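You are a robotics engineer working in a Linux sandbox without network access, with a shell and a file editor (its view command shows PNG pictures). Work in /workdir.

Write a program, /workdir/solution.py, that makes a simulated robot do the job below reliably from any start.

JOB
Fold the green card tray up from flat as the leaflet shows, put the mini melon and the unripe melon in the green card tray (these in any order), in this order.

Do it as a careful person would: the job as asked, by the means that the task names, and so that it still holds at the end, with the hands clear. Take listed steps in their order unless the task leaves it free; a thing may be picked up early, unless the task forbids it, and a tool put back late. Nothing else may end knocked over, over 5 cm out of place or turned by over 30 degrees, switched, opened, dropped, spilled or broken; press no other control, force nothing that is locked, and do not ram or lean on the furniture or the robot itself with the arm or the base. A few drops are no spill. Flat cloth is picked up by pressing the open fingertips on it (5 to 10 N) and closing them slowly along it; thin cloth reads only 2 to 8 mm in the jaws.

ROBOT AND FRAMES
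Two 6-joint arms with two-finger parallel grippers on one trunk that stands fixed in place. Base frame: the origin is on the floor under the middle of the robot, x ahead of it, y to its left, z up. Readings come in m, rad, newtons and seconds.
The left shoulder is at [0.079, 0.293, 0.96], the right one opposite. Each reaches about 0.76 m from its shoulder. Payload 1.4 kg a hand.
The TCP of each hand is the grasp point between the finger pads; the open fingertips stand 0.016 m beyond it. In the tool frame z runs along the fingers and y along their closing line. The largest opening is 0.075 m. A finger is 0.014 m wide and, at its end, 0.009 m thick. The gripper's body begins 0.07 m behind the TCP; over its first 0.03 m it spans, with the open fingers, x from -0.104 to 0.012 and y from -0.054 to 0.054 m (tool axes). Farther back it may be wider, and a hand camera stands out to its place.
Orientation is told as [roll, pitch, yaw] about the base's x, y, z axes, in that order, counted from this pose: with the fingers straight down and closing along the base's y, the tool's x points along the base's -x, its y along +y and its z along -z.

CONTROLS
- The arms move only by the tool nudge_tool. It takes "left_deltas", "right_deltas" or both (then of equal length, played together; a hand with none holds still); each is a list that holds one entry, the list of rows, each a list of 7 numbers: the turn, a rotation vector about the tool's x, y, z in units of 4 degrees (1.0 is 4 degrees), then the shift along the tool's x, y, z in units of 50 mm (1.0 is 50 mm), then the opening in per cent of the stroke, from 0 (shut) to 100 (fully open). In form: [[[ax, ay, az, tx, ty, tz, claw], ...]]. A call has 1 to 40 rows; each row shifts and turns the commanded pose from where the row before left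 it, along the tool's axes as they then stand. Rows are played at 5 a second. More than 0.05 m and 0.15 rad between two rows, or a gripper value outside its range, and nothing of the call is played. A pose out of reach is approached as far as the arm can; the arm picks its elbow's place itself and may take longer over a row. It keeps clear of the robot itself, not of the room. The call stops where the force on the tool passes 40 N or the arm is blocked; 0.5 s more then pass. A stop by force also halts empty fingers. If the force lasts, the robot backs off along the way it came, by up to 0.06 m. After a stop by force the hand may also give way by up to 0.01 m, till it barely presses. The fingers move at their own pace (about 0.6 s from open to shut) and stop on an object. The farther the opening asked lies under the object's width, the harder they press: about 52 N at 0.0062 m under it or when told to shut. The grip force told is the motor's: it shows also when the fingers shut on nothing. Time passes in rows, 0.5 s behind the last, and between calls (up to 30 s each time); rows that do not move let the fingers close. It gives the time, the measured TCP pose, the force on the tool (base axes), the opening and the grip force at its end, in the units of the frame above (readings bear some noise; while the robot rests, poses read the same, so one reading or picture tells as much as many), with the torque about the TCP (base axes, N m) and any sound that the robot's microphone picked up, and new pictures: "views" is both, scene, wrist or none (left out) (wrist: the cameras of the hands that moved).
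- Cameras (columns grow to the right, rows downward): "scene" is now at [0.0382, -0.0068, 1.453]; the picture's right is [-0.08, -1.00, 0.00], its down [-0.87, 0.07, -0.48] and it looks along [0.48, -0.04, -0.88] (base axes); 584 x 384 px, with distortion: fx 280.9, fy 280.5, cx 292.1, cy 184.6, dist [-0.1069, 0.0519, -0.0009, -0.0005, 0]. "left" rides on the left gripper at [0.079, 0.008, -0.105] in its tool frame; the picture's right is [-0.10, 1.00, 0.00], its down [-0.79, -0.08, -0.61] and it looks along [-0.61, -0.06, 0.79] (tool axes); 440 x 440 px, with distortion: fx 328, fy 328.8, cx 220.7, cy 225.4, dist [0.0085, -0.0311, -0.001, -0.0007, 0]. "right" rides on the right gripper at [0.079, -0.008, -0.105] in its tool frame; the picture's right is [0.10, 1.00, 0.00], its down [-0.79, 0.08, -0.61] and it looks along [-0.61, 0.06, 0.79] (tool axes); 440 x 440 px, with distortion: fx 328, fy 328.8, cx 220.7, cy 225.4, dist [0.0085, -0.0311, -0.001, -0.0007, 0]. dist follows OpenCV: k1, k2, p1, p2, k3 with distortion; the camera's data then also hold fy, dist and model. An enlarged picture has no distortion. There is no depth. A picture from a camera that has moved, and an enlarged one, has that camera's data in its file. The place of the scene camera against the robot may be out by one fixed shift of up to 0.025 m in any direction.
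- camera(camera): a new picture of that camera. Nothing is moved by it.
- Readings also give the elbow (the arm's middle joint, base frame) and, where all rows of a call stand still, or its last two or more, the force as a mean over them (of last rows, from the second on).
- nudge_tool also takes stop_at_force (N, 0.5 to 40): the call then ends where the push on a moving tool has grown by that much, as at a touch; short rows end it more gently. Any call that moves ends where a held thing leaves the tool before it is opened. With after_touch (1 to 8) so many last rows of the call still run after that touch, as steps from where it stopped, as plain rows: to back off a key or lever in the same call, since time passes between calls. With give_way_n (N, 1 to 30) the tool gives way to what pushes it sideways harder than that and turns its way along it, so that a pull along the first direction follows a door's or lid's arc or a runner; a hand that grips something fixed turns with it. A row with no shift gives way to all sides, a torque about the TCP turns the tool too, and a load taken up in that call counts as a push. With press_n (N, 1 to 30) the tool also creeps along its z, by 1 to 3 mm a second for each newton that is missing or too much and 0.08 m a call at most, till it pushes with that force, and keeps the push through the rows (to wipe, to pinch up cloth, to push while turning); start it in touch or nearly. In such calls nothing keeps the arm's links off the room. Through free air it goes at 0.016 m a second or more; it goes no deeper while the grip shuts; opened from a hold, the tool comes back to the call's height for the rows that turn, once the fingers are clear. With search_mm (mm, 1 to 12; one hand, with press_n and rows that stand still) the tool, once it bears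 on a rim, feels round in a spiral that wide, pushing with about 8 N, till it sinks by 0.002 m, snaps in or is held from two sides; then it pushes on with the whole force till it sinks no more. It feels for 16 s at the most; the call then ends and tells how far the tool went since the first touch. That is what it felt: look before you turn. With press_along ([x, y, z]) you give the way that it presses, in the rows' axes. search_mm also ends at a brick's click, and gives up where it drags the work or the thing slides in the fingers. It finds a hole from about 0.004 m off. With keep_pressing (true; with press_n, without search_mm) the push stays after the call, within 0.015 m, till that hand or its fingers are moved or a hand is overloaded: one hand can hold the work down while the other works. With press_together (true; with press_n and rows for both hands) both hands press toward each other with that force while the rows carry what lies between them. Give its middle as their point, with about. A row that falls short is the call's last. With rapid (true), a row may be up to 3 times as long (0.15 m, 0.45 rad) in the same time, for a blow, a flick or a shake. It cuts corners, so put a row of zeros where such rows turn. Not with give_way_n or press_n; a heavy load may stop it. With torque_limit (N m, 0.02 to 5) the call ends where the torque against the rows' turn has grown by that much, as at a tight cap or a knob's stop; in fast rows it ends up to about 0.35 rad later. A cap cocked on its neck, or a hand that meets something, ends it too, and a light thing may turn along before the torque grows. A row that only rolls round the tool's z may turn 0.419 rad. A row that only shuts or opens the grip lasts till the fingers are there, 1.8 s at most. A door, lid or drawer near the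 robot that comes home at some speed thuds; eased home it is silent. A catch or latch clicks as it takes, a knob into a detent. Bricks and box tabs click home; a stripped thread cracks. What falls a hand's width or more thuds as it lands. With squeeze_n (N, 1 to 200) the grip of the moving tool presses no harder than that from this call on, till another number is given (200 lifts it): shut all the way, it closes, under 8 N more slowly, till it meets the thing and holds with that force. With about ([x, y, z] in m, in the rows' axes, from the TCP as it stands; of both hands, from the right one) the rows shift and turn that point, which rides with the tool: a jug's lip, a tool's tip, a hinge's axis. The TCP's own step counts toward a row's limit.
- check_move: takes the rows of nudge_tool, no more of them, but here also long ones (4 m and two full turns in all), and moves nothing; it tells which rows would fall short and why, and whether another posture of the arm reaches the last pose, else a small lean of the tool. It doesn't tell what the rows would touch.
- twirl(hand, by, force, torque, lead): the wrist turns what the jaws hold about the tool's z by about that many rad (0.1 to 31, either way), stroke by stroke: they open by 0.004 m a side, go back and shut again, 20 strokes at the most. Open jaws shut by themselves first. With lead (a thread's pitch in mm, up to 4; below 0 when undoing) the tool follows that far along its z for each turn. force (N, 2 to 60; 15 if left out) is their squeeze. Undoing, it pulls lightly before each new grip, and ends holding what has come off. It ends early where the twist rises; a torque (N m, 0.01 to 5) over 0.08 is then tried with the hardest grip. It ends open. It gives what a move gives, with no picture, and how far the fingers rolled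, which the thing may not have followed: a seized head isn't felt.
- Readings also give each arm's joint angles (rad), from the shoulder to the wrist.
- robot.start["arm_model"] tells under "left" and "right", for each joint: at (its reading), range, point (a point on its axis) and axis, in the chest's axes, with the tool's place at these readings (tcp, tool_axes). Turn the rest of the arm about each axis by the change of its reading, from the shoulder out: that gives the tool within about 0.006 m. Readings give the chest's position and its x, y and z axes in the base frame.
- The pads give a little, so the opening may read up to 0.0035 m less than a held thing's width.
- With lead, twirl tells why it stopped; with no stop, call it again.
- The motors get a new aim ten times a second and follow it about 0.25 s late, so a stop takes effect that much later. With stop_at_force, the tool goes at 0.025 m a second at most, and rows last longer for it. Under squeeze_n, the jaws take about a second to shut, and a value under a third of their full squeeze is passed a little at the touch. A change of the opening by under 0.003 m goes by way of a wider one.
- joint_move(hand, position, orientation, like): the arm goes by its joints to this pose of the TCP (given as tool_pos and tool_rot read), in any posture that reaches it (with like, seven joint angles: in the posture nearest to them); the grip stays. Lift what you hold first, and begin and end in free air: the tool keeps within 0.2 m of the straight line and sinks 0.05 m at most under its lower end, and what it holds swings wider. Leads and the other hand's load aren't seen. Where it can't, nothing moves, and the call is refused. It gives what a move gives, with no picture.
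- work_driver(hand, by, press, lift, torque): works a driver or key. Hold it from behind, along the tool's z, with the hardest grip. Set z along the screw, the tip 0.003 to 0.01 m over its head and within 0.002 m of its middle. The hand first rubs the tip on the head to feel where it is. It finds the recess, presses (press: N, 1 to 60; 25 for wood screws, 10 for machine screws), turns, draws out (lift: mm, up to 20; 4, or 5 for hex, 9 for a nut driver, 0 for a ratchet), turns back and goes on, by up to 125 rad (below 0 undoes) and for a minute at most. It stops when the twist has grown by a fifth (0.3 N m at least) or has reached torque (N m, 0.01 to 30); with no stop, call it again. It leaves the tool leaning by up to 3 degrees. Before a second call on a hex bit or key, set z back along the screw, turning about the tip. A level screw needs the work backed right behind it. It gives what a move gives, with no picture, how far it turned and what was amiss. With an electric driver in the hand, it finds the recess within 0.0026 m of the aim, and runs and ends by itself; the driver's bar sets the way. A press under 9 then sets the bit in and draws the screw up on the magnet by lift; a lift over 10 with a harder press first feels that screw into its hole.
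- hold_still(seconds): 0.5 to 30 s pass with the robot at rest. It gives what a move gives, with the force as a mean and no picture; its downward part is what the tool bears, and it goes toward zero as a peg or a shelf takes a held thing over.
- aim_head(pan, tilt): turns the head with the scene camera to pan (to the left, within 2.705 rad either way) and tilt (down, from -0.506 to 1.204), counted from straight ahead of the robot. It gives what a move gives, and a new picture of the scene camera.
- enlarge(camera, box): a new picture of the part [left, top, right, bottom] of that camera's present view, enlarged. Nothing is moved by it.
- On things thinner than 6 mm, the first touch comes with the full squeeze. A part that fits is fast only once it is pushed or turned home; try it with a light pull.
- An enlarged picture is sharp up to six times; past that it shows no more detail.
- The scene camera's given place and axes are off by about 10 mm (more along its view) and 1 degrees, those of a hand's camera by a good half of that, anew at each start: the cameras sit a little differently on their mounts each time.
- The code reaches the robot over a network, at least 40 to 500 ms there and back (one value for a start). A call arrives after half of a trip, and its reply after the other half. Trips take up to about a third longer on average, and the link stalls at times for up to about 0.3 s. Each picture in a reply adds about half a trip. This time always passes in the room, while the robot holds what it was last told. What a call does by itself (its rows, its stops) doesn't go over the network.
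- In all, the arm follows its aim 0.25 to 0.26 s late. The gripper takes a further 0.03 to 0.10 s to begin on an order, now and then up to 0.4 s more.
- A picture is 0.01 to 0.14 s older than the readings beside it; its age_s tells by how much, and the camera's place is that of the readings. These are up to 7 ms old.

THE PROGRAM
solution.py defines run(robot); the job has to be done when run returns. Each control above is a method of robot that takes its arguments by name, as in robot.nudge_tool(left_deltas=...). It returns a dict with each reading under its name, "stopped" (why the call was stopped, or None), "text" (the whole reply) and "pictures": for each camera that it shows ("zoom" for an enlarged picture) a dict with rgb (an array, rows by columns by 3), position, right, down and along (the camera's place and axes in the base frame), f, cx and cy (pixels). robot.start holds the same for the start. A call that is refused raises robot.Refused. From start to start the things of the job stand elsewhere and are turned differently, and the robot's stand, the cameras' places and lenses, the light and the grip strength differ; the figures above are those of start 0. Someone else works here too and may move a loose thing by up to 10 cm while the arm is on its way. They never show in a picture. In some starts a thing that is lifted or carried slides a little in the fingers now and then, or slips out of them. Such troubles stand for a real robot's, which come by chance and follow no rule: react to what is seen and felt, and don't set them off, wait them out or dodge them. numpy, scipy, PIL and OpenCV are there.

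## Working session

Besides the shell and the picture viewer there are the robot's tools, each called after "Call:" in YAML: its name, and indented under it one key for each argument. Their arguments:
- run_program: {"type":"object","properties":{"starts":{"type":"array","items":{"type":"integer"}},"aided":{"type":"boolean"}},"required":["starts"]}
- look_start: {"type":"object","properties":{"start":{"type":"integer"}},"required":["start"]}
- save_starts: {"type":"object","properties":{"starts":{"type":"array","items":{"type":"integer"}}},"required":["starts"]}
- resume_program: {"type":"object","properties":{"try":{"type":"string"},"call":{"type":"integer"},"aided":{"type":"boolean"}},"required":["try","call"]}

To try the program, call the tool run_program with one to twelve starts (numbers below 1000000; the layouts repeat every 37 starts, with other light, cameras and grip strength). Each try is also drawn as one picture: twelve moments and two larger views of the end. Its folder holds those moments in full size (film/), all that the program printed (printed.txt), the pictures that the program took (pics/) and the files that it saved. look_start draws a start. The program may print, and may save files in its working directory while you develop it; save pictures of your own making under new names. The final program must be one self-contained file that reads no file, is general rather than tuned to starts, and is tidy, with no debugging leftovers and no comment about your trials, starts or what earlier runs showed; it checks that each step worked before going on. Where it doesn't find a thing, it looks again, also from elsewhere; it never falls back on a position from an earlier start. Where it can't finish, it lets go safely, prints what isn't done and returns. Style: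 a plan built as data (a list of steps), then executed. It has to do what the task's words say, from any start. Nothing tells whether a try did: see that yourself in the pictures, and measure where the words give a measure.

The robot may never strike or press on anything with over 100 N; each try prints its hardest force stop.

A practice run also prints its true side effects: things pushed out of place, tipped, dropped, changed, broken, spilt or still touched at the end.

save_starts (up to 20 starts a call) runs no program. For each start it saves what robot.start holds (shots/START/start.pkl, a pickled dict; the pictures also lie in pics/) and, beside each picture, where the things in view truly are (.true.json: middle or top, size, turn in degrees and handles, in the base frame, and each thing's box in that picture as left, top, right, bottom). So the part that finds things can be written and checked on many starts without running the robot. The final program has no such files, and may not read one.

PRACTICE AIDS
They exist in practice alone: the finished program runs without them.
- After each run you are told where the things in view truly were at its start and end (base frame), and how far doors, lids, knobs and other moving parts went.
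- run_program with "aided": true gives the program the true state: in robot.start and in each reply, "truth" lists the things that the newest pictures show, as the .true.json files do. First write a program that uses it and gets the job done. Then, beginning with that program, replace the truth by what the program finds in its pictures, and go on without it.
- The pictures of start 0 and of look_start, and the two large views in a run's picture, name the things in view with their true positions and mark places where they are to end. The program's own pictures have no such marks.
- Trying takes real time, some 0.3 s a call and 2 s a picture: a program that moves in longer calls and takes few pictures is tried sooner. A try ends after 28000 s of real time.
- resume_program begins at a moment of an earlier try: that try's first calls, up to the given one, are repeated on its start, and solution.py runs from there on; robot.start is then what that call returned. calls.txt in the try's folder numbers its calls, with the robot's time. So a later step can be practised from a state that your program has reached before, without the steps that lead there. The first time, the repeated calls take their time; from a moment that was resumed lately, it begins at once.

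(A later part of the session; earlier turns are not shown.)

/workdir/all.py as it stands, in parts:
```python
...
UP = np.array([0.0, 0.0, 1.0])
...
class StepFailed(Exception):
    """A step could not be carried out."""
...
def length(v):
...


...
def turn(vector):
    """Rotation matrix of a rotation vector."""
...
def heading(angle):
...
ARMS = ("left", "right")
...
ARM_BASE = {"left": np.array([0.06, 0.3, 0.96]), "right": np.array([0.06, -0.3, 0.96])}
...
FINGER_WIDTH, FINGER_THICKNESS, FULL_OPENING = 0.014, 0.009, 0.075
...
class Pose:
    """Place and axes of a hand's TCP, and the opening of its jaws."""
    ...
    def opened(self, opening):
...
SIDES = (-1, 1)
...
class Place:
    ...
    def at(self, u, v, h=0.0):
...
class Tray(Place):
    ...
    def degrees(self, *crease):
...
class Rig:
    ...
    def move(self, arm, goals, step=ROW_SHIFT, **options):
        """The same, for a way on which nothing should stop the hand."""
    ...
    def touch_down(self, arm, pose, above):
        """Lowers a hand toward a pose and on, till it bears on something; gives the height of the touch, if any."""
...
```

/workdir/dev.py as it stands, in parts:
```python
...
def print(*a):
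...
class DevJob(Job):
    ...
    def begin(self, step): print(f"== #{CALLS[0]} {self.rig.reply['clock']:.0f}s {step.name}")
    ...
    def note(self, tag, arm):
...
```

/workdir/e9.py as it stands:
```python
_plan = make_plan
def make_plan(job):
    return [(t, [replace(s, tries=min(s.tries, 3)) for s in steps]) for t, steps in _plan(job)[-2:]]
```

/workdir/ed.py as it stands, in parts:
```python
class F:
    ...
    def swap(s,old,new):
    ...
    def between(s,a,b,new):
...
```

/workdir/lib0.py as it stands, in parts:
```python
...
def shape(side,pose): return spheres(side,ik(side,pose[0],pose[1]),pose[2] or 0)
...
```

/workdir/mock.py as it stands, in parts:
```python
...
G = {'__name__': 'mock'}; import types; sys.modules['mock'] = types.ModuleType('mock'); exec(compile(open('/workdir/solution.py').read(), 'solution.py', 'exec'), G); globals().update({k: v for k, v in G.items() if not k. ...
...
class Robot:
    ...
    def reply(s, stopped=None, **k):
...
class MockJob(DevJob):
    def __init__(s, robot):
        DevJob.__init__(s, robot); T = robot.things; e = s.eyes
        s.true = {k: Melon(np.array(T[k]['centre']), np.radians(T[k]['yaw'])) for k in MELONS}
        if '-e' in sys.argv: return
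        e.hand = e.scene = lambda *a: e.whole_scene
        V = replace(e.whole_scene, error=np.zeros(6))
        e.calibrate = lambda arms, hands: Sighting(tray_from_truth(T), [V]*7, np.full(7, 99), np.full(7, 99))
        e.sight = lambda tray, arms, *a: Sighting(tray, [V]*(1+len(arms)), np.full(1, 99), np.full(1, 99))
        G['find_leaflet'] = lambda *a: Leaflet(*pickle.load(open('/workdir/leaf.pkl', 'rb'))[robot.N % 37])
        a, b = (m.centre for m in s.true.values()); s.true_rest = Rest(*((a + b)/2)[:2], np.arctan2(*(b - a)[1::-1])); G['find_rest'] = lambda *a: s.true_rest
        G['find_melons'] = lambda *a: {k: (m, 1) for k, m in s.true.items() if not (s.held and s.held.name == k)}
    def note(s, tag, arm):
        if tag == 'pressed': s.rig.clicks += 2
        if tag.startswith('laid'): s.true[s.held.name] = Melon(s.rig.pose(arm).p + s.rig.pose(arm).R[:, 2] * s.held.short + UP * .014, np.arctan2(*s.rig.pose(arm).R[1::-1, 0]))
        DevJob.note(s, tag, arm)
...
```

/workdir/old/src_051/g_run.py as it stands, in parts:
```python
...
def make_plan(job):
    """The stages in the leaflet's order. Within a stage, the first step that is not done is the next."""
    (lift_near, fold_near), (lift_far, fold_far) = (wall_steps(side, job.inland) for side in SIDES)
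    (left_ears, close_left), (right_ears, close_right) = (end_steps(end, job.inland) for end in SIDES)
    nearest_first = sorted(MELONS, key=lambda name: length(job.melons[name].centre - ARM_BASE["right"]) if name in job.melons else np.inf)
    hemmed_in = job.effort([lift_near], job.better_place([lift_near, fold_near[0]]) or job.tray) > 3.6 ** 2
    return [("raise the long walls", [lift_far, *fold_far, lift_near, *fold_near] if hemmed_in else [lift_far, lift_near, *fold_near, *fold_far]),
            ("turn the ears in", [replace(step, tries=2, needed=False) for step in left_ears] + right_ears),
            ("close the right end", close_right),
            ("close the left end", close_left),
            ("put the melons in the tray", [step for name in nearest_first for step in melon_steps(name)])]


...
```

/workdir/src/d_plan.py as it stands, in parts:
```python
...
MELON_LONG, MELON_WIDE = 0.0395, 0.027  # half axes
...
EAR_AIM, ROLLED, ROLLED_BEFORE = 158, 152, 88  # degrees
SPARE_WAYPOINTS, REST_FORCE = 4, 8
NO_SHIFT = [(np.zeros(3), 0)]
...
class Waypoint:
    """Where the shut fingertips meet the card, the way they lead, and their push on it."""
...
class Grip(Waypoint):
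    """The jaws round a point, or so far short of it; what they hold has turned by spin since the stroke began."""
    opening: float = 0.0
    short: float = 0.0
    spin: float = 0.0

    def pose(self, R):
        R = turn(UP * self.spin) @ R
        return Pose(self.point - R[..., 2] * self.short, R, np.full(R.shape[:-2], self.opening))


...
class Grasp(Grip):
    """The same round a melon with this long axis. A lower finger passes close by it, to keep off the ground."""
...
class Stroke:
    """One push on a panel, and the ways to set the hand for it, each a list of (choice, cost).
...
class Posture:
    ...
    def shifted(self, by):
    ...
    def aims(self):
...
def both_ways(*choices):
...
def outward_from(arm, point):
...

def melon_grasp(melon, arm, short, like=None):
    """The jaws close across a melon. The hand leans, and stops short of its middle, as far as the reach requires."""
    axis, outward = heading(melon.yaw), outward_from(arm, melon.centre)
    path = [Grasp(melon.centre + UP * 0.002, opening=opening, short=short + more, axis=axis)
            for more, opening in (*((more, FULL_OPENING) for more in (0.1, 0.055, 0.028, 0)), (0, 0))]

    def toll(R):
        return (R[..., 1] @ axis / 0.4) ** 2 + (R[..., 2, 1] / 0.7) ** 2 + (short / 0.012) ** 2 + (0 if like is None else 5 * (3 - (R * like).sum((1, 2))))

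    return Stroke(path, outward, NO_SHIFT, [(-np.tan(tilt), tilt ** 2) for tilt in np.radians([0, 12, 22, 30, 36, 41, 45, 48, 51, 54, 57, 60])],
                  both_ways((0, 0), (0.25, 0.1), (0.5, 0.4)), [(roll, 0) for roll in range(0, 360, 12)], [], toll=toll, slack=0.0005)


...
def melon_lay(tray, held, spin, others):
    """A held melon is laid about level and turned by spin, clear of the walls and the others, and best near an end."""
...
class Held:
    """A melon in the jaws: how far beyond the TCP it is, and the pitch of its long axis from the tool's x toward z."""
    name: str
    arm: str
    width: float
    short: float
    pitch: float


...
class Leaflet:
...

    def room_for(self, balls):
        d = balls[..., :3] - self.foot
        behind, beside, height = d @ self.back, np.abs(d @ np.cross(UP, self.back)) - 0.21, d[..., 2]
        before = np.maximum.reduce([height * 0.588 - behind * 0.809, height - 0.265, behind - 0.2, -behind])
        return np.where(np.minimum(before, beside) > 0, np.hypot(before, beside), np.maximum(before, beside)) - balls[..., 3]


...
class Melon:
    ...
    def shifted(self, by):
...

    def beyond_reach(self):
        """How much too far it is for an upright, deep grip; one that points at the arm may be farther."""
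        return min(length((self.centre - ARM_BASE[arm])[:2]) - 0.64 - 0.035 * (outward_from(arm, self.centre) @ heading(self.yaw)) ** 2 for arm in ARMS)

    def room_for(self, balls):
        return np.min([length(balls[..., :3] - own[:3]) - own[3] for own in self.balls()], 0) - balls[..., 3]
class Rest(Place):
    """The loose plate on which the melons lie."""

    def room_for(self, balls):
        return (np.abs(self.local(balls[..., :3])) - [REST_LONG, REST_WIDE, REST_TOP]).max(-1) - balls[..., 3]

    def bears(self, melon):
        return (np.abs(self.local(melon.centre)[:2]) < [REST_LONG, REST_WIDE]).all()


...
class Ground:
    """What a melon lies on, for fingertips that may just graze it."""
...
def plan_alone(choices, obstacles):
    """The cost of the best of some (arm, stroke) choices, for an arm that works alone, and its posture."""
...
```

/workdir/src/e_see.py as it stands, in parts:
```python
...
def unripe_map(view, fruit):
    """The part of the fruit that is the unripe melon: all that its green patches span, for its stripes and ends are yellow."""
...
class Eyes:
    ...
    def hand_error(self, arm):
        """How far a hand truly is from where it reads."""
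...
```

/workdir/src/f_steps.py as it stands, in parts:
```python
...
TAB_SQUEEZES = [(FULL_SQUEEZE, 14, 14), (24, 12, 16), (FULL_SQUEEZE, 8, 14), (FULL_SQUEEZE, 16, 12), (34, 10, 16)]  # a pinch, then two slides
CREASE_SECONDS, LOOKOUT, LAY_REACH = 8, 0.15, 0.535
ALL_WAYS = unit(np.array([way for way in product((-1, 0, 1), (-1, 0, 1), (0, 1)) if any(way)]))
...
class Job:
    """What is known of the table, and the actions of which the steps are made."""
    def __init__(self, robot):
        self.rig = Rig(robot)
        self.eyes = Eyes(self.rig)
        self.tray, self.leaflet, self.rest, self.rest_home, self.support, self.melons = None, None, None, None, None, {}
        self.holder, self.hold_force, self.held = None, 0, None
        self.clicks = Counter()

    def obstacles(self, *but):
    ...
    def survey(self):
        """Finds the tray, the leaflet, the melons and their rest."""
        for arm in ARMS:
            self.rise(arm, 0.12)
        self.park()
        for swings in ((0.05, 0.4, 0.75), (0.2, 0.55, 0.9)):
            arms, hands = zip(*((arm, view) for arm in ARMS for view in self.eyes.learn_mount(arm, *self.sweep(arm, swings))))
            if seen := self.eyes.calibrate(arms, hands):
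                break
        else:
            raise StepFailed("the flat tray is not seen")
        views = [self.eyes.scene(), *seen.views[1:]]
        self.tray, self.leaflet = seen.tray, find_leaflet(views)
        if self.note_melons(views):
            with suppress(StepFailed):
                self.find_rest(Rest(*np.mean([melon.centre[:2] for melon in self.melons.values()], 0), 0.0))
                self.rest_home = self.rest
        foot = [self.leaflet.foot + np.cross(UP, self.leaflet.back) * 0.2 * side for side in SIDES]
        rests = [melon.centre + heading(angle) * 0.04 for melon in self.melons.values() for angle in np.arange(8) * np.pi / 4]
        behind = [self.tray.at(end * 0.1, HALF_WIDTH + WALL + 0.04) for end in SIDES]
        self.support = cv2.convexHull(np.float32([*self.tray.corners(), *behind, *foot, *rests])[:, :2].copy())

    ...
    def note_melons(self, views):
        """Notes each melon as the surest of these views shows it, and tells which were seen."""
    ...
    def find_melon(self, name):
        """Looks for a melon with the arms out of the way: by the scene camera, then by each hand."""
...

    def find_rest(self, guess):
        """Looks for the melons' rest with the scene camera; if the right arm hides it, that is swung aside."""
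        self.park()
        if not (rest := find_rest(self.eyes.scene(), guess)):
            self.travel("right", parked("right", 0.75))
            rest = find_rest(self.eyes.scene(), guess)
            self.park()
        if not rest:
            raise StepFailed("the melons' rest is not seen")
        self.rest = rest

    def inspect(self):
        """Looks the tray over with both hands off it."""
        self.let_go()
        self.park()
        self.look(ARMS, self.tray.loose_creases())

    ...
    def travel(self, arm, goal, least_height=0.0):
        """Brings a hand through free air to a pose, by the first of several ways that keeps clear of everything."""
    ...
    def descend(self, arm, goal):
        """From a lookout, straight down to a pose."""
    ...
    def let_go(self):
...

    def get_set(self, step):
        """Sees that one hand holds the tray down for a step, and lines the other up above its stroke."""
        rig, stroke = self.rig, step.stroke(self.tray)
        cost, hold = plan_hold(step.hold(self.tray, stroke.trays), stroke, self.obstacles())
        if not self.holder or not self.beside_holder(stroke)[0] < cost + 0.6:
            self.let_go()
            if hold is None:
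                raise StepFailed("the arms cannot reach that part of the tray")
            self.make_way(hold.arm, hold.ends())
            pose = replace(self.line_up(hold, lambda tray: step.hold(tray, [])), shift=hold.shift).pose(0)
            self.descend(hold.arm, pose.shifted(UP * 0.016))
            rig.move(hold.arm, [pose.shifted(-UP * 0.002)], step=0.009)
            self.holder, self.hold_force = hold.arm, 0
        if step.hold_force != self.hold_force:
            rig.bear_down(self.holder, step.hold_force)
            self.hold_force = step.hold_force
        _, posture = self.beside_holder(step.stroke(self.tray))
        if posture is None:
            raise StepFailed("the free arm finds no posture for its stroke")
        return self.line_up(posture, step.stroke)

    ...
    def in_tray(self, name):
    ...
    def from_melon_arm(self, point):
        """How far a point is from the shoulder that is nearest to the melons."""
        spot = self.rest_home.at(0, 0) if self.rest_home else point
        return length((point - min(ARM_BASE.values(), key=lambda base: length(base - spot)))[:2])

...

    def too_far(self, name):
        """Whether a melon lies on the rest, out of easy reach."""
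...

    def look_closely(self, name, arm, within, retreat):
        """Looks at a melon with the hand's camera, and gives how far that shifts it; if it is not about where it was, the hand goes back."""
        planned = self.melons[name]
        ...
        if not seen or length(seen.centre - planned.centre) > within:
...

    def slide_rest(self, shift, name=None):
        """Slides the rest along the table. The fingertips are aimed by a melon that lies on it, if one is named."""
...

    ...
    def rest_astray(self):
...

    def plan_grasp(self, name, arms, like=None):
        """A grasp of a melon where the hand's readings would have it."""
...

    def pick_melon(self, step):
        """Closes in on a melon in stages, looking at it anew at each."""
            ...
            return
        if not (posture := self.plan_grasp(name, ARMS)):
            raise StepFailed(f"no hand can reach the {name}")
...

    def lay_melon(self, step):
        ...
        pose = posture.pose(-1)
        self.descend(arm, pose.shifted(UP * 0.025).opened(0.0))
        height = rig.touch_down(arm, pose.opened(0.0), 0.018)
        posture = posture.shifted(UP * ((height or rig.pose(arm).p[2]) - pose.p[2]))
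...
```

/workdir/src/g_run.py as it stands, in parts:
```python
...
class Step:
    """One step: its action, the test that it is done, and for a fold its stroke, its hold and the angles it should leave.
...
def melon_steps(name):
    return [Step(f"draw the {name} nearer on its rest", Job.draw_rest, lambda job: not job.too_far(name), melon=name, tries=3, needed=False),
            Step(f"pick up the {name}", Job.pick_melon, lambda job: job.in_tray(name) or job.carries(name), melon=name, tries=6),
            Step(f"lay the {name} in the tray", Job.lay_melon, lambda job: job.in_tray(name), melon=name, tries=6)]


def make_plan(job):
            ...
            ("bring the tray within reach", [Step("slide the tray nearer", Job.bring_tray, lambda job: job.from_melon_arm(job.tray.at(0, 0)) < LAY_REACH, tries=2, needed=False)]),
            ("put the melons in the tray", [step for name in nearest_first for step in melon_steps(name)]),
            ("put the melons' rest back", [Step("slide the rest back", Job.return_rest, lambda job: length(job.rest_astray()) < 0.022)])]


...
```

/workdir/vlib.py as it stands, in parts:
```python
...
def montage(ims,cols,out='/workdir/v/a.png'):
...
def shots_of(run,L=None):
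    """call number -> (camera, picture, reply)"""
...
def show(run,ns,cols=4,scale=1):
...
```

```bash
cd /workdir; grep -n "roll_nearer\|def melon_roll" -A24 old/src_051/f_steps.py old/src_051/d_plan.py | cut -d- -f3- | cut -c1-190 | head -70; python3 - <<'E'
from vlib import *
ims=[]
for run,ns in (('052_start18',(98,)),('052_start14',(93,161,162,163,164,165,166,167,168,169)),('052_start4',(96,))):
    S=shots_of(run); ims+=show(run,[n for n in ns if n in S and S[n][0]!='scene'],scale=.75)
montage(ims,3)
E
sed -n '/^def find_melons/,/^def find_leaflet/p' src/e_see.py | head -120
```

```text
old/src_051/f_steps.py:515:    def roll_nearer(self, name):
        """Rolls a melon a little toward the arm that reaches it best; tells whether one does."""
        def plan(arms):
            return plan_alone([(arm, melon_roll(self.as_read(name, arm), arm)) for arm in arms], [self.tray, *self.obstacles(but=name)])[1]

        if not (posture := plan(ARMS)):
            return False
        arm, above = posture.arm, posture.pose(0)
        lookout = above.shifted(-above.R[:, 2] * 0.05).opened(FULL_OPENING)
        self.travel(arm, lookout)
        self.look_closely(name, arm, 0.04, lookout)
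        self.rig.move(arm, [lookout.opened(0.0)] * 3)
        self.rig.move(arm, (plan([arm]) or posture).aims(), step=0.006)
        self.note("rolled", arm)
        self.rig.move(arm, [lookout], step=0.02)
        return True

    def pick_melon(self, step):
        """Closes in on a melon in stages, looking at it anew at each. After a failed grip it asks for a deeper one."""
        rig, name = self.rig, step.melon
        self.let_go()
        self.find_melon(name)
        if self.in_tray(name):
            return
        posture = self.plan_grasp(name, ARMS)

            self.rolls[name] += 1
            raise Moved(f"the {name} has been rolled")
        if not posture:
            raise StepFailed(f"no hand can reach the {name}")
        arm = posture.arm
        self.travel(arm, posture.pose(0))
        for stage in (1, 2, 3):
            self.look_closely(name, arm, 0.06 / stage, posture.pose(0))
            posture = self.plan_grasp(name, [arm], posture.R) or posture
            lag = rig.told[arm].p - rig.pose(arm).p
            rig.move(arm, [posture.pose(index).shifted(lag) for index in (stage - 1, stage)], step=0.01)
            self.note(f"stage {stage} lag {(lag * 1e3).round()} now {((posture.pose(stage).p - rig.pose(arm).p) @ posture.R * 1e3).round()}", arm)
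        self.grips[name] += 1
        if length(posture.pose(3).p - rig.pose(arm).p) > 0.011:
            rig.move(arm, [posture.pose(1)], step=0.01)
            raise StepFailed(f"the fingers did not get round the {name}")
        grip = posture.pose(-1).shifted(lag)
        rig.move(arm, [grip], step=0.002)
        rig.move(arm, [grip.opened(0.0)] * 5, squeeze_n=MELON_SQUEEZE)
        axis = heading(self.melons.pop(name).yaw) @ posture.R
        self.held = Held(name, arm, rig.pose(arm).opening, posture.path[-1].short, np.arctan(axis[2] / axis[0]))
        self.note("gripped", arm)
        self.rise(arm, 0.05)
        self.note("risen", arm)

old/src_051/d_plan.py:307:def melon_roll(melon, arm):
    """A melon that is too far for a good grip is rolled nearer under the shut fingertips."""
    across = heading(melon.yaw + np.pi / 2)
    across = across * np.sign(across @ (melon.centre - ARM_BASE[arm]))
    path = [Waypoint(melon.centre + across * out + UP * (MELON_WIDE + up), force=-UP * push)
            for out, up, push in ((0.007, 0.018, 0), (0.007, -0.001, 1), (0.007, -0.001, 3), (-0.014, 0, 3), (-0.035, -0.002, 3), (-0.035, 0.02, 0))]
    return Stroke(path, unit((melon.centre - ARM_BASE[arm]) * [1, 1, 0]), NO_SHIFT, [(-np.tan(tilt), tilt) for tilt in np.radians(np.arange(30, 77, 4))],
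                  [(0, 0)], [(90, 0), (180, 0), (270, 0)], [], slack=0.002)


def melon_lay(tray, melon, held, cost):
    """A held melon is laid about level, where and as it is to lie."""
    path = [Grip(melon.centre, opening=held.width + 0.014, short=held.short + more) for more in (0.05, 0)]
    leans = [(-np.tan(held.pitch + tilt), toll) for tilt, toll in both_ways((0, 0), (0.2, 0.2), (0.4, 0.7), (0.6, 1.5)) if abs(held.pitch + tilt) < 1.2]
    return Stroke(path, heading(melon.yaw), [(np.zeros(3), cost)], leans, both_ways((0, 0), (0.2, 0.3)), [(0, 0)], [tray], margin=0.008, slack=0.008)


@dataclass
class Held:
def find_melons(view):
    """The melons that a view shows, by name, each with the share of its outline that is seen."""
    fruit = fruit_map(view)
    green = unripe_map(view, fruit)
    blind = np.pad(view.robot[6:-6, 6:-6], 6, constant_values=True)
    found = {}
    for name, kind, glow in zip(MELONS, (~green, green), (0.0, -1.2)):
        outlines, _ = cv2.findContours(np.uint8(kind & (fruit > 0)), cv2.RETR_EXTERNAL, cv2.CHAIN_APPROX_NONE)
        hidden = blind | (cv2.dilate(fruit * ~kind, np.ones((5, 5))) > 0)
        rims = [outline[~hidden[outline[:, 0, 1], outline[:, 0, 0]], 0] for outline in sorted(outlines, key=cv2.contourArea)[-3:]]
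        sights = [fit_melon(view, rim, glow) for rim in rims if len(rim) > 16]
        if sights := [(melon, share) for melon, share in sights if share > 0.45 and (np.abs(melon.centre - [0.55, 0, MELON_HEIGHT]) < [0.5, 0.7, 0.045]).all()]:
            found[name] = max(sights, key=lambda sight: sight[1] * view.project(sight[0].centre)[1])
    return found


def fit_melon(view, rim, glow):
    """The lying melon whose outline runs through the rim's pixels; by its colour it looks about glow pixels larger than it is."""
    middle, radius = cv2.minEnclosingCircle(np.float32(rim))
    distance = 0.034 * view.f / radius
    rays = unit(view.rays(rim[::len(rim) // 100 + 1].astype(float)))
    height_doubt = 0.002 + np.hypot(view.doubt[2], view.doubt[3] * distance)

    def misfits(x):
        balls = Melon(x[:3], x[3]).balls(9)
        return (length(np.cross(balls[:, :3] - view.position, rays[:, None])) - balls[:, 3]).min(1) * view.f / distance - x[4]

    def costs(x):
        noise = 0.5 + 0.001 * view.f / distance
        robust = np.arctan(misfits(x) / noise) * np.sqrt(40 / len(rays))
        return [*robust, (x[2] - MELON_HEIGHT) / height_doubt, (x[4] - glow) / np.hypot(0.6, 0.025 * radius)]

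    centre = view.position + unit(view.rays(np.array(middle))) * distance
    best = min((least_squares(costs, [*centre, yaw, glow], x_scale=[0.01, 0.01, 0.01, 0.5, 1], max_nfev=30) for yaw in (0, 1, 2)),
               key=lambda fit: fit.cost)
    scale = view.project(best.x[:3])[1]
    return Melon(best.x[:3], best.x[3]), (np.abs(misfits(best.x)) < 1 + 0.002 * scale).mean() * min(len(rim) / (6 * MELON_WIDE * scale), 1)


class Play:
    """How far a hand truly is from its readings (shift and turn), learnt as if its joints and its base were each a little off."""
    scatter = np.repeat([0.003, 0.014], 3)

    def __init__(self, arm):
        self.arm, self.knowledge, self.evidence = arm, np.diag(np.repeat([0.01, 0.04, 0.007], 3) ** -2.0), np.zeros(9)

    def slopes(self, q):
        pose, points, directions = chain(self.arm, q)
        return np.hstack([np.hstack([np.cross(directions, pose.p - points), directions]).T, np.eye(6, 3)])

    def error(self, q):
        return self.slopes(q) @ np.linalg.solve(self.knowledge, self.evidence)

    def doubt(self, q):
        return np.hypot(self.scatter, np.sqrt(np.diag(self.slopes(q) @ np.linalg.solve(self.knowledge, self.slopes(q).T))))

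    def learn(self, q, error):
        weighted = self.slopes(q).T / self.scatter ** 2
        self.knowledge, self.evidence = self.knowledge + weighted @ self.slopes(q), self.evidence + weighted @ error


class Eyes:
    """The cameras, and what has been learnt of their errors."""

    def __init__(self, rig):
        self.rig, pictures = rig, rig.robot.start["pictures"]
        self.casts = {camera: colour_cast(picture) for camera, picture in pictures.items()}
        self.mounts, self.plays = dict.fromkeys(ARMS, np.zeros(3)), {arm: Play(arm) for arm in ARMS}
        self.scene_error, self.scene_doubt = np.zeros(6), np.full(6, 0.02)
        self.whole_scene = View.of(pictures["scene"], self.casts["scene"], self.scene_doubt)

    def scene(self, around=None):
        """The scene camera's view, enlarged round some points if they are given."""
        if around is None:
            picture = self.rig.call("camera", camera="scene")["pictures"]["scene"]
        else:
            pixels, scale = self.whole_scene.moved(self.scene_error).project(around)
            margin, size = 0.04 * scale.max(), np.array(self.whole_scene.ratios.shape[1::-1])
            box = [*np.clip(pixels.min(0) - margin, 0, size - 60), *np.clip(pixels.max(0) + margin, 60, size)]
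            picture = self.rig.call("enlarge", camera="scene", box=[int(side) for side in box])["pictures"]["zoom"]
        return View.of(picture, self.casts["scene"], self.scene_doubt).moved(self.scene_error).with_robot(self.rig.all_balls())

    def hand(self, arm):
        """A hand's view, whose errors count about the TCP."""
        picture, play = self.rig.call("camera", camera=arm)["pictures"][arm], self.plays[arm]
        pose, q = self.rig.pose(arm), self.rig.joints(arm)
        view = View.of(picture, self.casts[arm], play.doubt(q))
        view = replace(view, position=view.position + pose.R @ self.mounts[arm], pivot=pose.p, joints=q)
        return view.with_robot(self.rig.all_balls()).moved(play.error(q))

    def hand_error(self, arm):
        """How far a hand truly is from where it reads."""
        return self.plays[arm].error(self.rig.joints(arm))[:3]

    def learn_mount(self, arm, views, poses):
        """Learns how a hand's camera sits from its first views, taken with open jaws at these poses; gives them, set right."""
        self.mounts[arm] = mount_error(views, poses[-1])
        return [replace(view, position=view.position + pose.R @ self.mounts[arm]) for view, pose in zip(views, poses)]

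    def learn_play(self, arms, seen):
        for arm, view, borne, due in zip(arms, seen.views[1:], seen.borne[1:], seen.due[1:]):
            if borne > 0.75 * max(due, 70):
                self.plays[arm].learn(view.joints, view.error)

    def calibrate(self, arms, hands):
        """Finds the flat tray, if it can, and learns from these hands' views of it how far the scene camera is off."""
        tray = locate_tray(PLACE_FOR_ENDS, [self.scene(), *hands], (0.3, 0.4, np.pi / 2))
        views = [self.scene(tray.corners()), *hands]
        seen = fit_tray(tray, (), views, [first_error(tray, view, (0.06, 0.06, 0.12)) for view in views])
        if seen.share < 0.5:
            return None
        self.scene_error, self.scene_doubt = seen.views[0].error, np.repeat([0.001, 0.002], 3)
        self.learn_play(arms, seen)
        return seen

    def sight(self, tray, arms, creases, search):
        """Looks at the tray with the scene camera and these hands; if it isn't there, or if told so, all round that place.
        A second look doubts every crease that may have changed."""
        hands, sightings = [self.hand(arm) for arm in arms], []
        for wide in (search, True):
```

View /workdir/v/a.png

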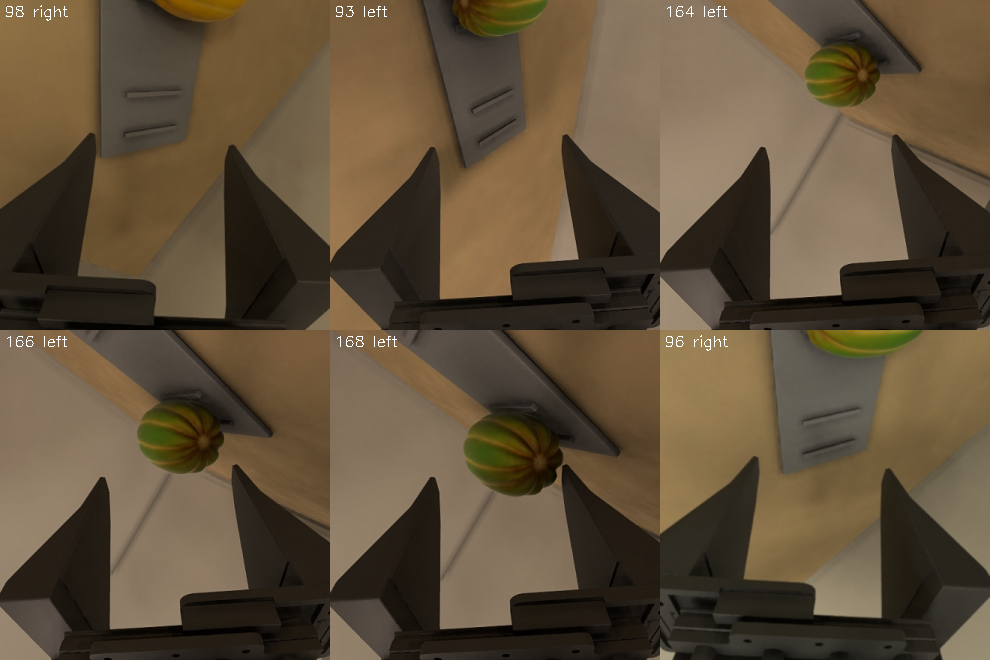

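```bash
cd /workdir; mkdir -p old/src_052; cp src/* dev.py mock.py old/src_052/
grep -n "rest\b\|Rest\|REST\|rest_" src/e_see.py; sed -n '/^def find_rest/,/^def [a-z_]*(/p' src/e_see.py | head -50
```

```text
8:CREASE_RANGES = {"wall": (0, 97, 4), "ear": (-36, 105, 4), "outer": (0, 71, 5), "inner": (-5, 126, 5)}  # at rest, but for a closed end
153:    """How far out from each point the picture's nearest such border lies (else infinite), and whether the spot is hidden."""
348:def find_rest(view, guess):
349:    """The melons' rest, if most of it is seen: a grey plate with table round it."""
350:    grid = np.array([(u, v, REST_TOP) for u in np.arange(-0.105, 0.106, 0.007) for v in np.arange(-0.07, 0.071, 0.007)])
351:    weights = np.where((np.abs(grid[:, :2]) < [REST_LONG, REST_WIDE]).all(1), 1.0, -1.0)
356:    return Rest(*place) if score > 0.55 * len(grid) else None
def find_rest(view, guess):
    """The melons' rest, if most of it is seen: a grey plate with table round it."""
    grid = np.array([(u, v, REST_TOP) for u in np.arange(-0.105, 0.106, 0.007) for v in np.arange(-0.07, 0.071, 0.007)])
    weights = np.where((np.abs(grid[:, :2]) < [REST_LONG, REST_WIDE]).all(1), 1.0, -1.0)
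    greenness, warmth, _ = np.moveaxis(view.ratios, -1, 0)
    grey, table = (np.abs(greenness) < GREEN) & (warmth < WARM) & ~view.robot, (greenness < 0) & (warmth > WARM)
    shows = np.where(fruit_map(view), 0.7, 1.0 * grey - table).astype(np.float32)
    place, score = best_placing(grid, weights, [(view, shows)], (guess.x, guess.y, guess.yaw), (0.12, 0.12, np.pi / 2))
    return Rest(*place) if score > 0.55 * len(grid) else None


def unripe_map(view, fruit):
```

```bash
cd /workdir; python3 - <<'E'
from ed import F
with F('src/e_see.py') as f:
    f.between("def find_rest(", "def unripe_map(", "")
with F('src/d_plan.py') as f:
    f.swap("SPARE_WAYPOINTS, REST_FORCE = 4, 8", "SPARE_WAYPOINTS, ROLL_FORCE = 4, 4")
    f.between('''    """The jaws round a point, or so far short''', "@dataclass\nclass Grasp", '''    """The jaws round a point that lies at offset in the tool's axes; what they hold has turned by spin since the stroke began."""
    opening: float = 0.0
    offset: tuple = (0.0, 0.0, 0.0)
    spin: float = 0.0

    def pose(self, R):
        R = turn(UP * self.spin) @ R
        return Pose(self.point - R @ self.offset, R, np.full(R.shape[:-2], self.opening))


''')
    f.between("def melon_grasp(", "def melon_lay(", '''def melon_grasp(melon, arm, short, back):
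    """The jaws close across a melon. As far as the reach requires, the hand leans, stops short, and grips back toward the near end."""
    axis, outward = heading(melon.yaw), outward_from(arm, melon.centre)
    point = melon.centre + UP * 0.002 - axis * np.sign(axis @ outward) * back
    path = [Grasp(point, opening=opening, offset=(0, 0, short + more), axis=axis)
            for more, opening in (*((more, FULL_OPENING) for more in (0.1, 0.055, 0.028, 0)), (0, 0))]
    return Stroke(path, outward, [(np.zeros(3), (short / 0.011) ** 2 + (back / 0.016) ** 2)],
                  [(-np.tan(tilt), tilt ** 2) for tilt in np.radians([0, 12, 22, 30, 36, 41, 45, 48, 51, 54, 57, 60])],
                  both_ways((0, 0), (0.25, 0.1), (0.5, 0.4)), [(roll, 0) for roll in range(0, 360, 12)], [],
                  toll=lambda R: (R[..., 1] @ axis / 0.4) ** 2 + (R[..., 2, 1] / 0.6) ** 2, slack=0.0005)


def melon_roll(melon, arm, way, over):
    """The shut fingers reach so far over a melon, press lightly and roll it this way; they stop before the tips are past its top."""
    outward = outward_from(arm, melon.centre)
    start = melon.centre + UP * MELON_WIDE + outward * over - way * 0.006
    end = start + way * (2 * over * abs(outward @ way) + 0.028)
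    path = [Waypoint(start + UP * 0.018), Waypoint(start), *(Waypoint(point, force=-UP * ROLL_FORCE) for point in (start, start, end, end))]
    return Stroke(path, outward, [(np.zeros(3), 100 * (0.02 - over))], [(-np.tan(tilt), abs(tilt - 1.1)) for tilt in np.radians(np.arange(48, 77, 4))],
                  both_ways((0, 0), (0.5, 0.2)), [(roll, 0) for roll in (70, 90, 110, 250, 270, 290)], [], slack=0.002)


''')
    f.swap("short=held.short + more) for more", "offset=held.offset + [0, 0, more]) for more")
    f.swap("(0.4, 0.7), (0.6, 1.5)) if", "(0.4, 0.7), (0.6, 1.5), (0.85, 2.8)) if")
    f.swap('''how far beyond the TCP it is, and the pitch''', '''where its middle is in the tool's axes, and the pitch''')
    f.swap("    short: float\n    pitch", "    offset: np.ndarray\n    pitch")
    f.between("    def beyond_reach(self):", "    def room_for(self, balls):\n        return np.min([length", '''    def beyond_reach(self):
        """How much too far it is for a sure grip; one that points at the arm may be farther."""
        return min(length((self.centre - ARM_BASE[arm])[:2]) - 0.675 - 0.045 * (outward_from(arm, self.centre) @ heading(self.yaw)) ** 2 for arm in ARMS)

''')
    f.swap('''    """The loose plate on which the melons lie."""
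''', '''    """The loose plate on which the melons lie, each between two low rails."""

    @classmethod
    def under(cls, first, second):
        middle, apart = (first.centre + second.centre) / 2, first.centre - second.centre
        return cls(*middle[:2], np.arctan2(apart[1], apart[0])) if length(apart) < 0.13 else None
''')
with F('src/f_steps.py') as f:
    f.swap("self.tray, self.leaflet, self.rest, self.rest_home, self.support, self.melons = None, None, None, None, None, {}", "self.tray, self.leaflet, self.rest, self.support, self.melons = None, None, None, None, {}")
    f.between("        if self.note_melons(views):\n", "        foot = [", '''        if len(self.note_melons(views)) == 2:
            self.rest = Rest.under(*self.melons.values())
''')
    f.between("    def find_rest(self, guess):", "    def inspect(", "")
    f.swap("spot = self.rest_home.at(0, 0) if self.rest_home else point", "spot = self.rest.at(0, 0) if self.rest else point")
    f.between("    def too_far(self, name):", "    def look_closely(", '''    def way_to_roll(self, name):
        """The way in which a melon that is too far for a sure grip comes nearer by rolling, but not off its rest."""
        if not (melon := self.melons.get(name)) or self.in_tray(name) or melon.beyond_reach() < 0:
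            return None
        way = min((heading(melon.yaw + side * np.pi / 2) for side in SIDES), key=lambda way: melon.shifted(way * 0.06).beyond_reach())
        at_edge = self.rest and self.rest.bears(melon) and (self.rest.at(0, 0) - melon.centre) @ way < -0.004
        return None if at_edge else way

''')
    f.between("    def slide_rest(", "    def pick_melon(", '''    def plan_at(self, name, makers, arms, like=None):
        """The best of some strokes at a melon, where the hand's readings would have it; best with the tool's axes like these."""
        def choice(arm, maker):
            stroke = maker(melon.shifted(-self.eyes.hand_error(arm)), arm)
            return arm, stroke if like is None else replace(stroke, toll=lambda R: stroke.toll(R) + 5 * (3 - (R * like).sum((1, 2))))

        melon = self.melons[name]
        ground = Ground(melon.centre[2] - self.eyes.hand_error(arms[0])[2] - 0.031)
        return plan_alone([choice(arm, maker) for arm in arms for maker in makers], [ground, self.tray, *self.obstacles(melon, self.rest)])[1]

    def roll_melon(self, step):
        """Rolls a far melon a little nearer; the next rail of the rest stops it."""
        rig, name = self.rig, step.melon
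        self.let_go()
        self.find_melon(name)
        if (way := self.way_to_roll(name)) is None:
            return
        makers = [partial(melon_roll, way=way, over=over) for over in (0.02, 0.014, 0.008, 0.002)]
        if not (posture := self.plan_at(name, makers, ARMS)):
            raise StepFailed(f"no hand can reach over the {name}")
        arm, lookout = posture.arm, posture.pose(0).shifted(UP * 0.015 - posture.R[:, 2] * 0.06).opened(FULL_OPENING)
        self.travel(arm, lookout)
        self.look_closely(name, arm, 0.05, lookout)
        posture = self.plan_at(name, makers, [arm], posture.R) or posture
        rig.move(arm, [lookout.opened(0.0)] * 3 + [posture.pose(0)], step=0.015)
        rig.move(arm, posture.aims(), step=0.005)
        self.note("rolled", arm)
        rig.move(arm, [posture.pose(-1).shifted(UP * 0.03)], step=0.012)
        self.find_melon(name)

''')
    f.swap('''        if not (posture := self.plan_grasp(name, ARMS)):''', '''        makers = [partial(melon_grasp, short=short, back=back) for short, back in GRASP_DEPTHS]
        if not (posture := self.plan_at(name, makers, ARMS)):''')
    f.swap("self.plan_grasp(name, [arm], posture.R)", "self.plan_at(name, makers, [arm], posture.R)")
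    f.between("        axis = heading(self.melons.pop(name).yaw)", '        self.note("gripped"', '''        melon = self.melons.pop(name)
        axis, offset = heading(melon.yaw) @ posture.R, (melon.centre - self.eyes.hand_error(arm) - posture.pose(-1).p) @ posture.R
        self.held = Held(name, arm, rig.pose(arm).opening, offset * [1, 0, 1], np.arctan(axis[2] / axis[0]))
''')
    f.swap("CREASE_SECONDS, LOOKOUT", "GRASP_DEPTHS = [(0, 0), (0.005, 0), (0.01, 0), (0.004, 0.008), (0.008, 0.008), (0.004, 0.015), (0.008, 0.015), (0.008, 0.022)]\nCREASE_SECONDS, LOOKOUT")
    f.swap('''        self.descend(arm, pose.shifted(UP * 0.025).opened(0.0))
        height = rig.touch_down(arm, pose.opened(0.0), 0.018)''', '''        self.descend(arm, pose.shifted(UP * 0.03).opened(0.0))
        height = rig.touch_down(arm, pose.opened(0.0), 0.023)''')
with F('src/g_run.py') as f:
    f.between('''    return [Step(f"draw the {name} nearer''', '''            Step(f"pick up''', '''    return [Step(f"roll the {name} nearer", Job.roll_melon, lambda job: job.way_to_roll(name) is None, melon=name, needed=False),
''')
    f.swap(''' for step in melon_steps(name)]),
            ("put the melons' rest back", [Step("slide the rest back", Job.return_rest, lambda job: length(job.rest_astray()) < 0.022)])]''', ''' for step in melon_steps(name)])]''')
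with F('dev.py') as f:
    f.between("    def find_rest(self, guess):", "    def look_closely(", "")
    f.between("    def plan_grasp(", "        return p\nJOB", '''    def plan_at(self, name, makers, arms, like=None):
        p = Job.plan_at(self, name, makers, arms, like); m = self.melons[name]
        if p:
            d = (m.centre - self.eyes.hand_error(p.arm) - p.path[0].point)[:2]
            print(f"   {makers[0].func.__name__[6:]} {p.arm[0]} {getattr(p.path[-1], 'offset', [0]*3)[2]*1e3:.0f}/{length(d)*1e3:.0f} tilt {np.degrees(np.arccos(-p.R[2,2])):.0f} slope {np.degrees(np.arcsin(abs(p.R[2,1]))):.0f} cam {p.R[2,0]:.1f} skew {np.degrees(np.arcsin(abs(p.R[:,1]@heading(m.yaw)))):.0f}")
''')
with F('mock.py') as f:
    f.between("        a, b = (m.centre for m in s.true.values()); s.true_rest", "        G['find_melons']", "")
    f.swap("s.rig.pose(arm).R[:, 2] * s.held.short", "s.rig.pose(arm).R @ s.held.offset")
    f.between("    def slide_rest(", "    def get_set(", '''    def begin(s, step): s.step = step; DevJob.begin(s, step)
''')
    f.swap("        if tag == 'pressed':", "        if tag == 'rolled': k = s.step.melon; s.true[k] = s.true[k].shifted(s.way_to_roll(k) * .034); print('MOCK roll', s.step.name[9], s.rig.reply['clock'] // 1)\n        if tag == 'pressed':")
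with F('e9.py') as f: f.swap('[-2:]', '[-1:]')
E
grep -n "best_placing\|GREEN\b\|WARM\b" src/e_see.py | head; cat mock_all.txt; pkill -f mock.py; ./mk.sh dev.py e9.py; timeout 560 python3 mock.py 0 11 14 18 34 4 5 29 17 33 -v | grep -E '^[0-9]|MOCK|grasp|roll |Trouble|Stopped' | uniq | cut -c1-130
```

```text
3:GREEN, WARM = 0.11, 0.2  # log colour ratios, against grey, from which a pixel is card or else table and cut edge
66:        card = np.append(brightness[(greenness > 2 * GREEN) & (warmth < WARM)], np.median(brightness))
67:        pale = (greenness < GREEN) & (brightness > np.percentile(card, 75) + 0.25) & (mask == 0)
68:        return replace(self, robot=mask > 0, tints=np.dstack([greenness, np.where(pale, np.maximum(warmth, 2 * WARM), warmth)]))
89:        return np.float32((greenness > 2 * GREEN) & (warmth < WARM)) - ((greenness < 0) & (warmth > WARM))
159:    card, brown = (greenness > 1.5 * GREEN) & (warmth < 1.5 * WARM), (greenness < GREEN) & (warmth > WARM)
160:    before, after = greenness[:, 3:-4] - GREEN, greenness[:, 4:-3] - GREEN
221:        dark = (greenness[window] < 2 * GREEN) & (warmth[window] < 1.5 * WARM) & (brightness[window] < np.percentile(brightness[window][-15:], 25) + 0.5)
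234:def best_placing(points, weights, maps, guess, spread):
254:    place, _ = best_placing(points, weights, [(view, view.card_map()) for view in views], (tray.x, tray.y, tray.yaw), spread)
1 (0.430,0.161,-91)  697s cpu 256 costs 1 4 2 3 2 2 1 3 1 0 1 1 0 0 to (0.460,0.131,-91) W ; to (0.370,0.101,-81) W
6 (0.481,0.207,-82)  749s cpu 262 costs 1 3 3 4 1 2 2 2 1 1 1 1 0 0 to (0.391,0.147,-82) W ; to (0.451,0.147,-82) W ; to (0.421,0.087,-82) W
8 (0.504,0.197,-97)  706s cpu 206 costs 1 5 4 5 1 2 2 2 0 0 1 1 0 0 to (0.414,0.107,-97) W ; to (0.414,0.137,-87) W ; to (0.414,0.077,-87) W
10 (0.463,0.218,-101) 738s cpu 212 costs 1 4 3 4 1 2 2 3 1 0 1 0 0 0 to (0.403,0.068,-101) 
19 (0.516,0.258,-112) 704s cpu 169 costs 3 4 3 4 1 2 2 3 1 0 1 1 1 1 to (0.426,0.138,-112)  ; to (0.426,0.168,-92) W ; to (0.426,0.108,-92) W
26 (0.473,0.189,-79)  734s cpu 225 costs 2 4 3 3 2 2 1 3 0 0 1 1 0 0 to (0.413,0.219,-79) W ; to (0.443,0.189,-79) W ; to (0.383,0.129,-79) W
0 (0.282,0.058,-44)  138s cpu 88 costs     melons m [ 0.764 -0.124  0.772] u [ 0.668 -0.149  0.772]
   grasp r 5/0 tilt 22 slope 21 cam 0.1 skew 15
== #33 65s roll the mini melon nearer
   roll r 0/26 tilt 64 slope 63 cam 0.1 skew 10
MOCK roll m 75.0
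== #38 81s roll the mini melon nearer
   roll r 0/26 tilt 64 slope 63 cam 0.1 skew 10
MOCK roll m 92.0
   grasp r 10/0 tilt 30 slope 29 cam 0.1 skew 14
11 (0.393,0.092,-30)  135s cpu 70 costs     melons m [ 0.802 -0.215  0.772] u [ 0.709 -0.25   0.772]
   grasp r 5/0 tilt 41 slope 21 cam -0.6 skew 13
== #33 61s roll the mini melon nearer
   roll r 0/26 tilt 72 slope 72 cam 0.1 skew 10
MOCK roll m 72.0
== #38 78s roll the mini melon nearer
   roll r 0/26 tilt 64 slope 63 cam 0.1 skew 15
MOCK roll m 88.0
   grasp r 10/0 tilt 36 slope 35 cam 0.1 skew 2
14 (0.303,0.242,-56)  141s cpu 26 costs     melons m [ 0.719 -0.007  0.772] u [0.769 0.079 0.772]
   grasp l 8/15 tilt 57 slope 0 cam -0.8 skew 4
== #99 64s roll the unripe melon nearer
   roll l 0/22 tilt 65 slope 65 cam 0.0 skew 25
MOCK roll u 76.0
== #104 86s roll the unripe melon nearer
   roll l 0/22 tilt 64 slope 63 cam 0.1 skew 24
MOCK roll u 96.0
   grasp l 8/15 tilt 57 slope 18 cam -0.8 skew 5
18 (0.357,0.153,-55)  138s cpu 46 costs     melons m [ 0.756 -0.081  0.772] u [ 0.76  -0.18   0.772]
   grasp r 4/8 tilt 54 slope 16 cam -0.8 skew 5
== #98 67s roll the mini melon nearer
   roll r 0/22 tilt 64 slope 63 cam 0.1 skew 27
MOCK roll m 76.0
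== #103 82s roll the mini melon nearer
   roll r 0/22 tilt 64 slope 64 cam -0.0 skew 25
MOCK roll m 91.0
   grasp r 4/8 tilt 57 slope 18 cam -0.8 skew 3
34 (0.355,0.251,-13)  131s cpu 49 costs     melons m [ 0.666 -0.013  0.772] u [ 0.752 -0.062  0.772]
   grasp r 0/0 tilt 49 slope 13 cam -0.7 skew 11
== #163 60s roll the unripe melon nearer
   roll r 0/24 tilt 64 slope 64 cam -0.0 skew 19
MOCK roll u 72.0
== #168 77s roll the unripe melon nearer
   roll r 0/24 tilt 64 slope 64 cam -0.0 skew 20
MOCK roll u 88.0
   grasp r 4/8 tilt 49 slope 13 cam -0.7 skew 13
4 (0.295,0.093,-48)  101s cpu 39 costs     melons m [ 0.735 -0.118  0.772] u [ 0.72  -0.02   0.772]
   grasp r 4/8 tilt 51 slope 14 cam -0.7 skew 6
   grasp r 4/8 tilt 57 slope 18 cam -0.8 skew 2
5 (0.314,0.112,-33)  138s cpu 49 costs     melons m [ 0.726 -0.048  0.772] u [ 0.643 -0.102  0.772]
   grasp r 5/0 tilt 25 slope 17 cam 0.3 skew 3
== #227 66s roll the mini melon nearer
   roll r 0/26 tilt 64 slope 63 cam 0.1 skew 15
MOCK roll m 77.0
== #232 82s roll the mini melon nearer
   roll r 0/26 tilt 64 slope 63 cam -0.1 skew 3
MOCK roll m 93.0
   grasp r 5/0 tilt 32 slope 25 cam 0.3 skew 3
29 (0.408,0.117,-32)  126s cpu 50 costs     melons m [ 0.77  -0.179  0.772] u [ 0.681 -0.135  0.772]
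   grasp r 4/8 tilt 38 slope 13 cam -0.6 skew 14
== #216 60s roll the mini melon nearer
   roll r 0/25 tilt 64 slope 63 cam -0.1 skew 22
MOCK roll m 70.0
== #221 75s roll the mini melon nearer
   roll r 0/25 tilt 64 slope 64 cam 0.0 skew 15
MOCK roll m 86.0
   grasp r 5/0 tilt 48 slope 10 cam -0.7 skew 16
17 (0.363,0.018,-58)  114s cpu 68 costs     melons m [ 0.769 -0.203  0.772] u [ 0.677 -0.166  0.772]
   grasp r 0/0 tilt 41 slope 12 cam -0.6 skew 9
== #290 61s roll the mini melon nearer
   roll r 0/25 tilt 64 slope 63 cam 0.1 skew 4
MOCK roll m 71.0
   grasp r 5/0 tilt 51 slope 26 cam -0.6 skew 11
33 (0.295,0.147,-30)  111s cpu 70 costs     melons m [ 0.672 -0.099  0.772] u [ 0.755 -0.153  0.772]
   grasp r 0/0 tilt 45 slope 6 cam -0.7 skew 4
== #279 59s roll the unripe melon nearer
   roll r 0/25 tilt 64 slope 63 cam 0.1 skew 24
MOCK roll u 70.0
   grasp r 4/8 tilt 51 slope 14 cam -0.7 skew 8
```

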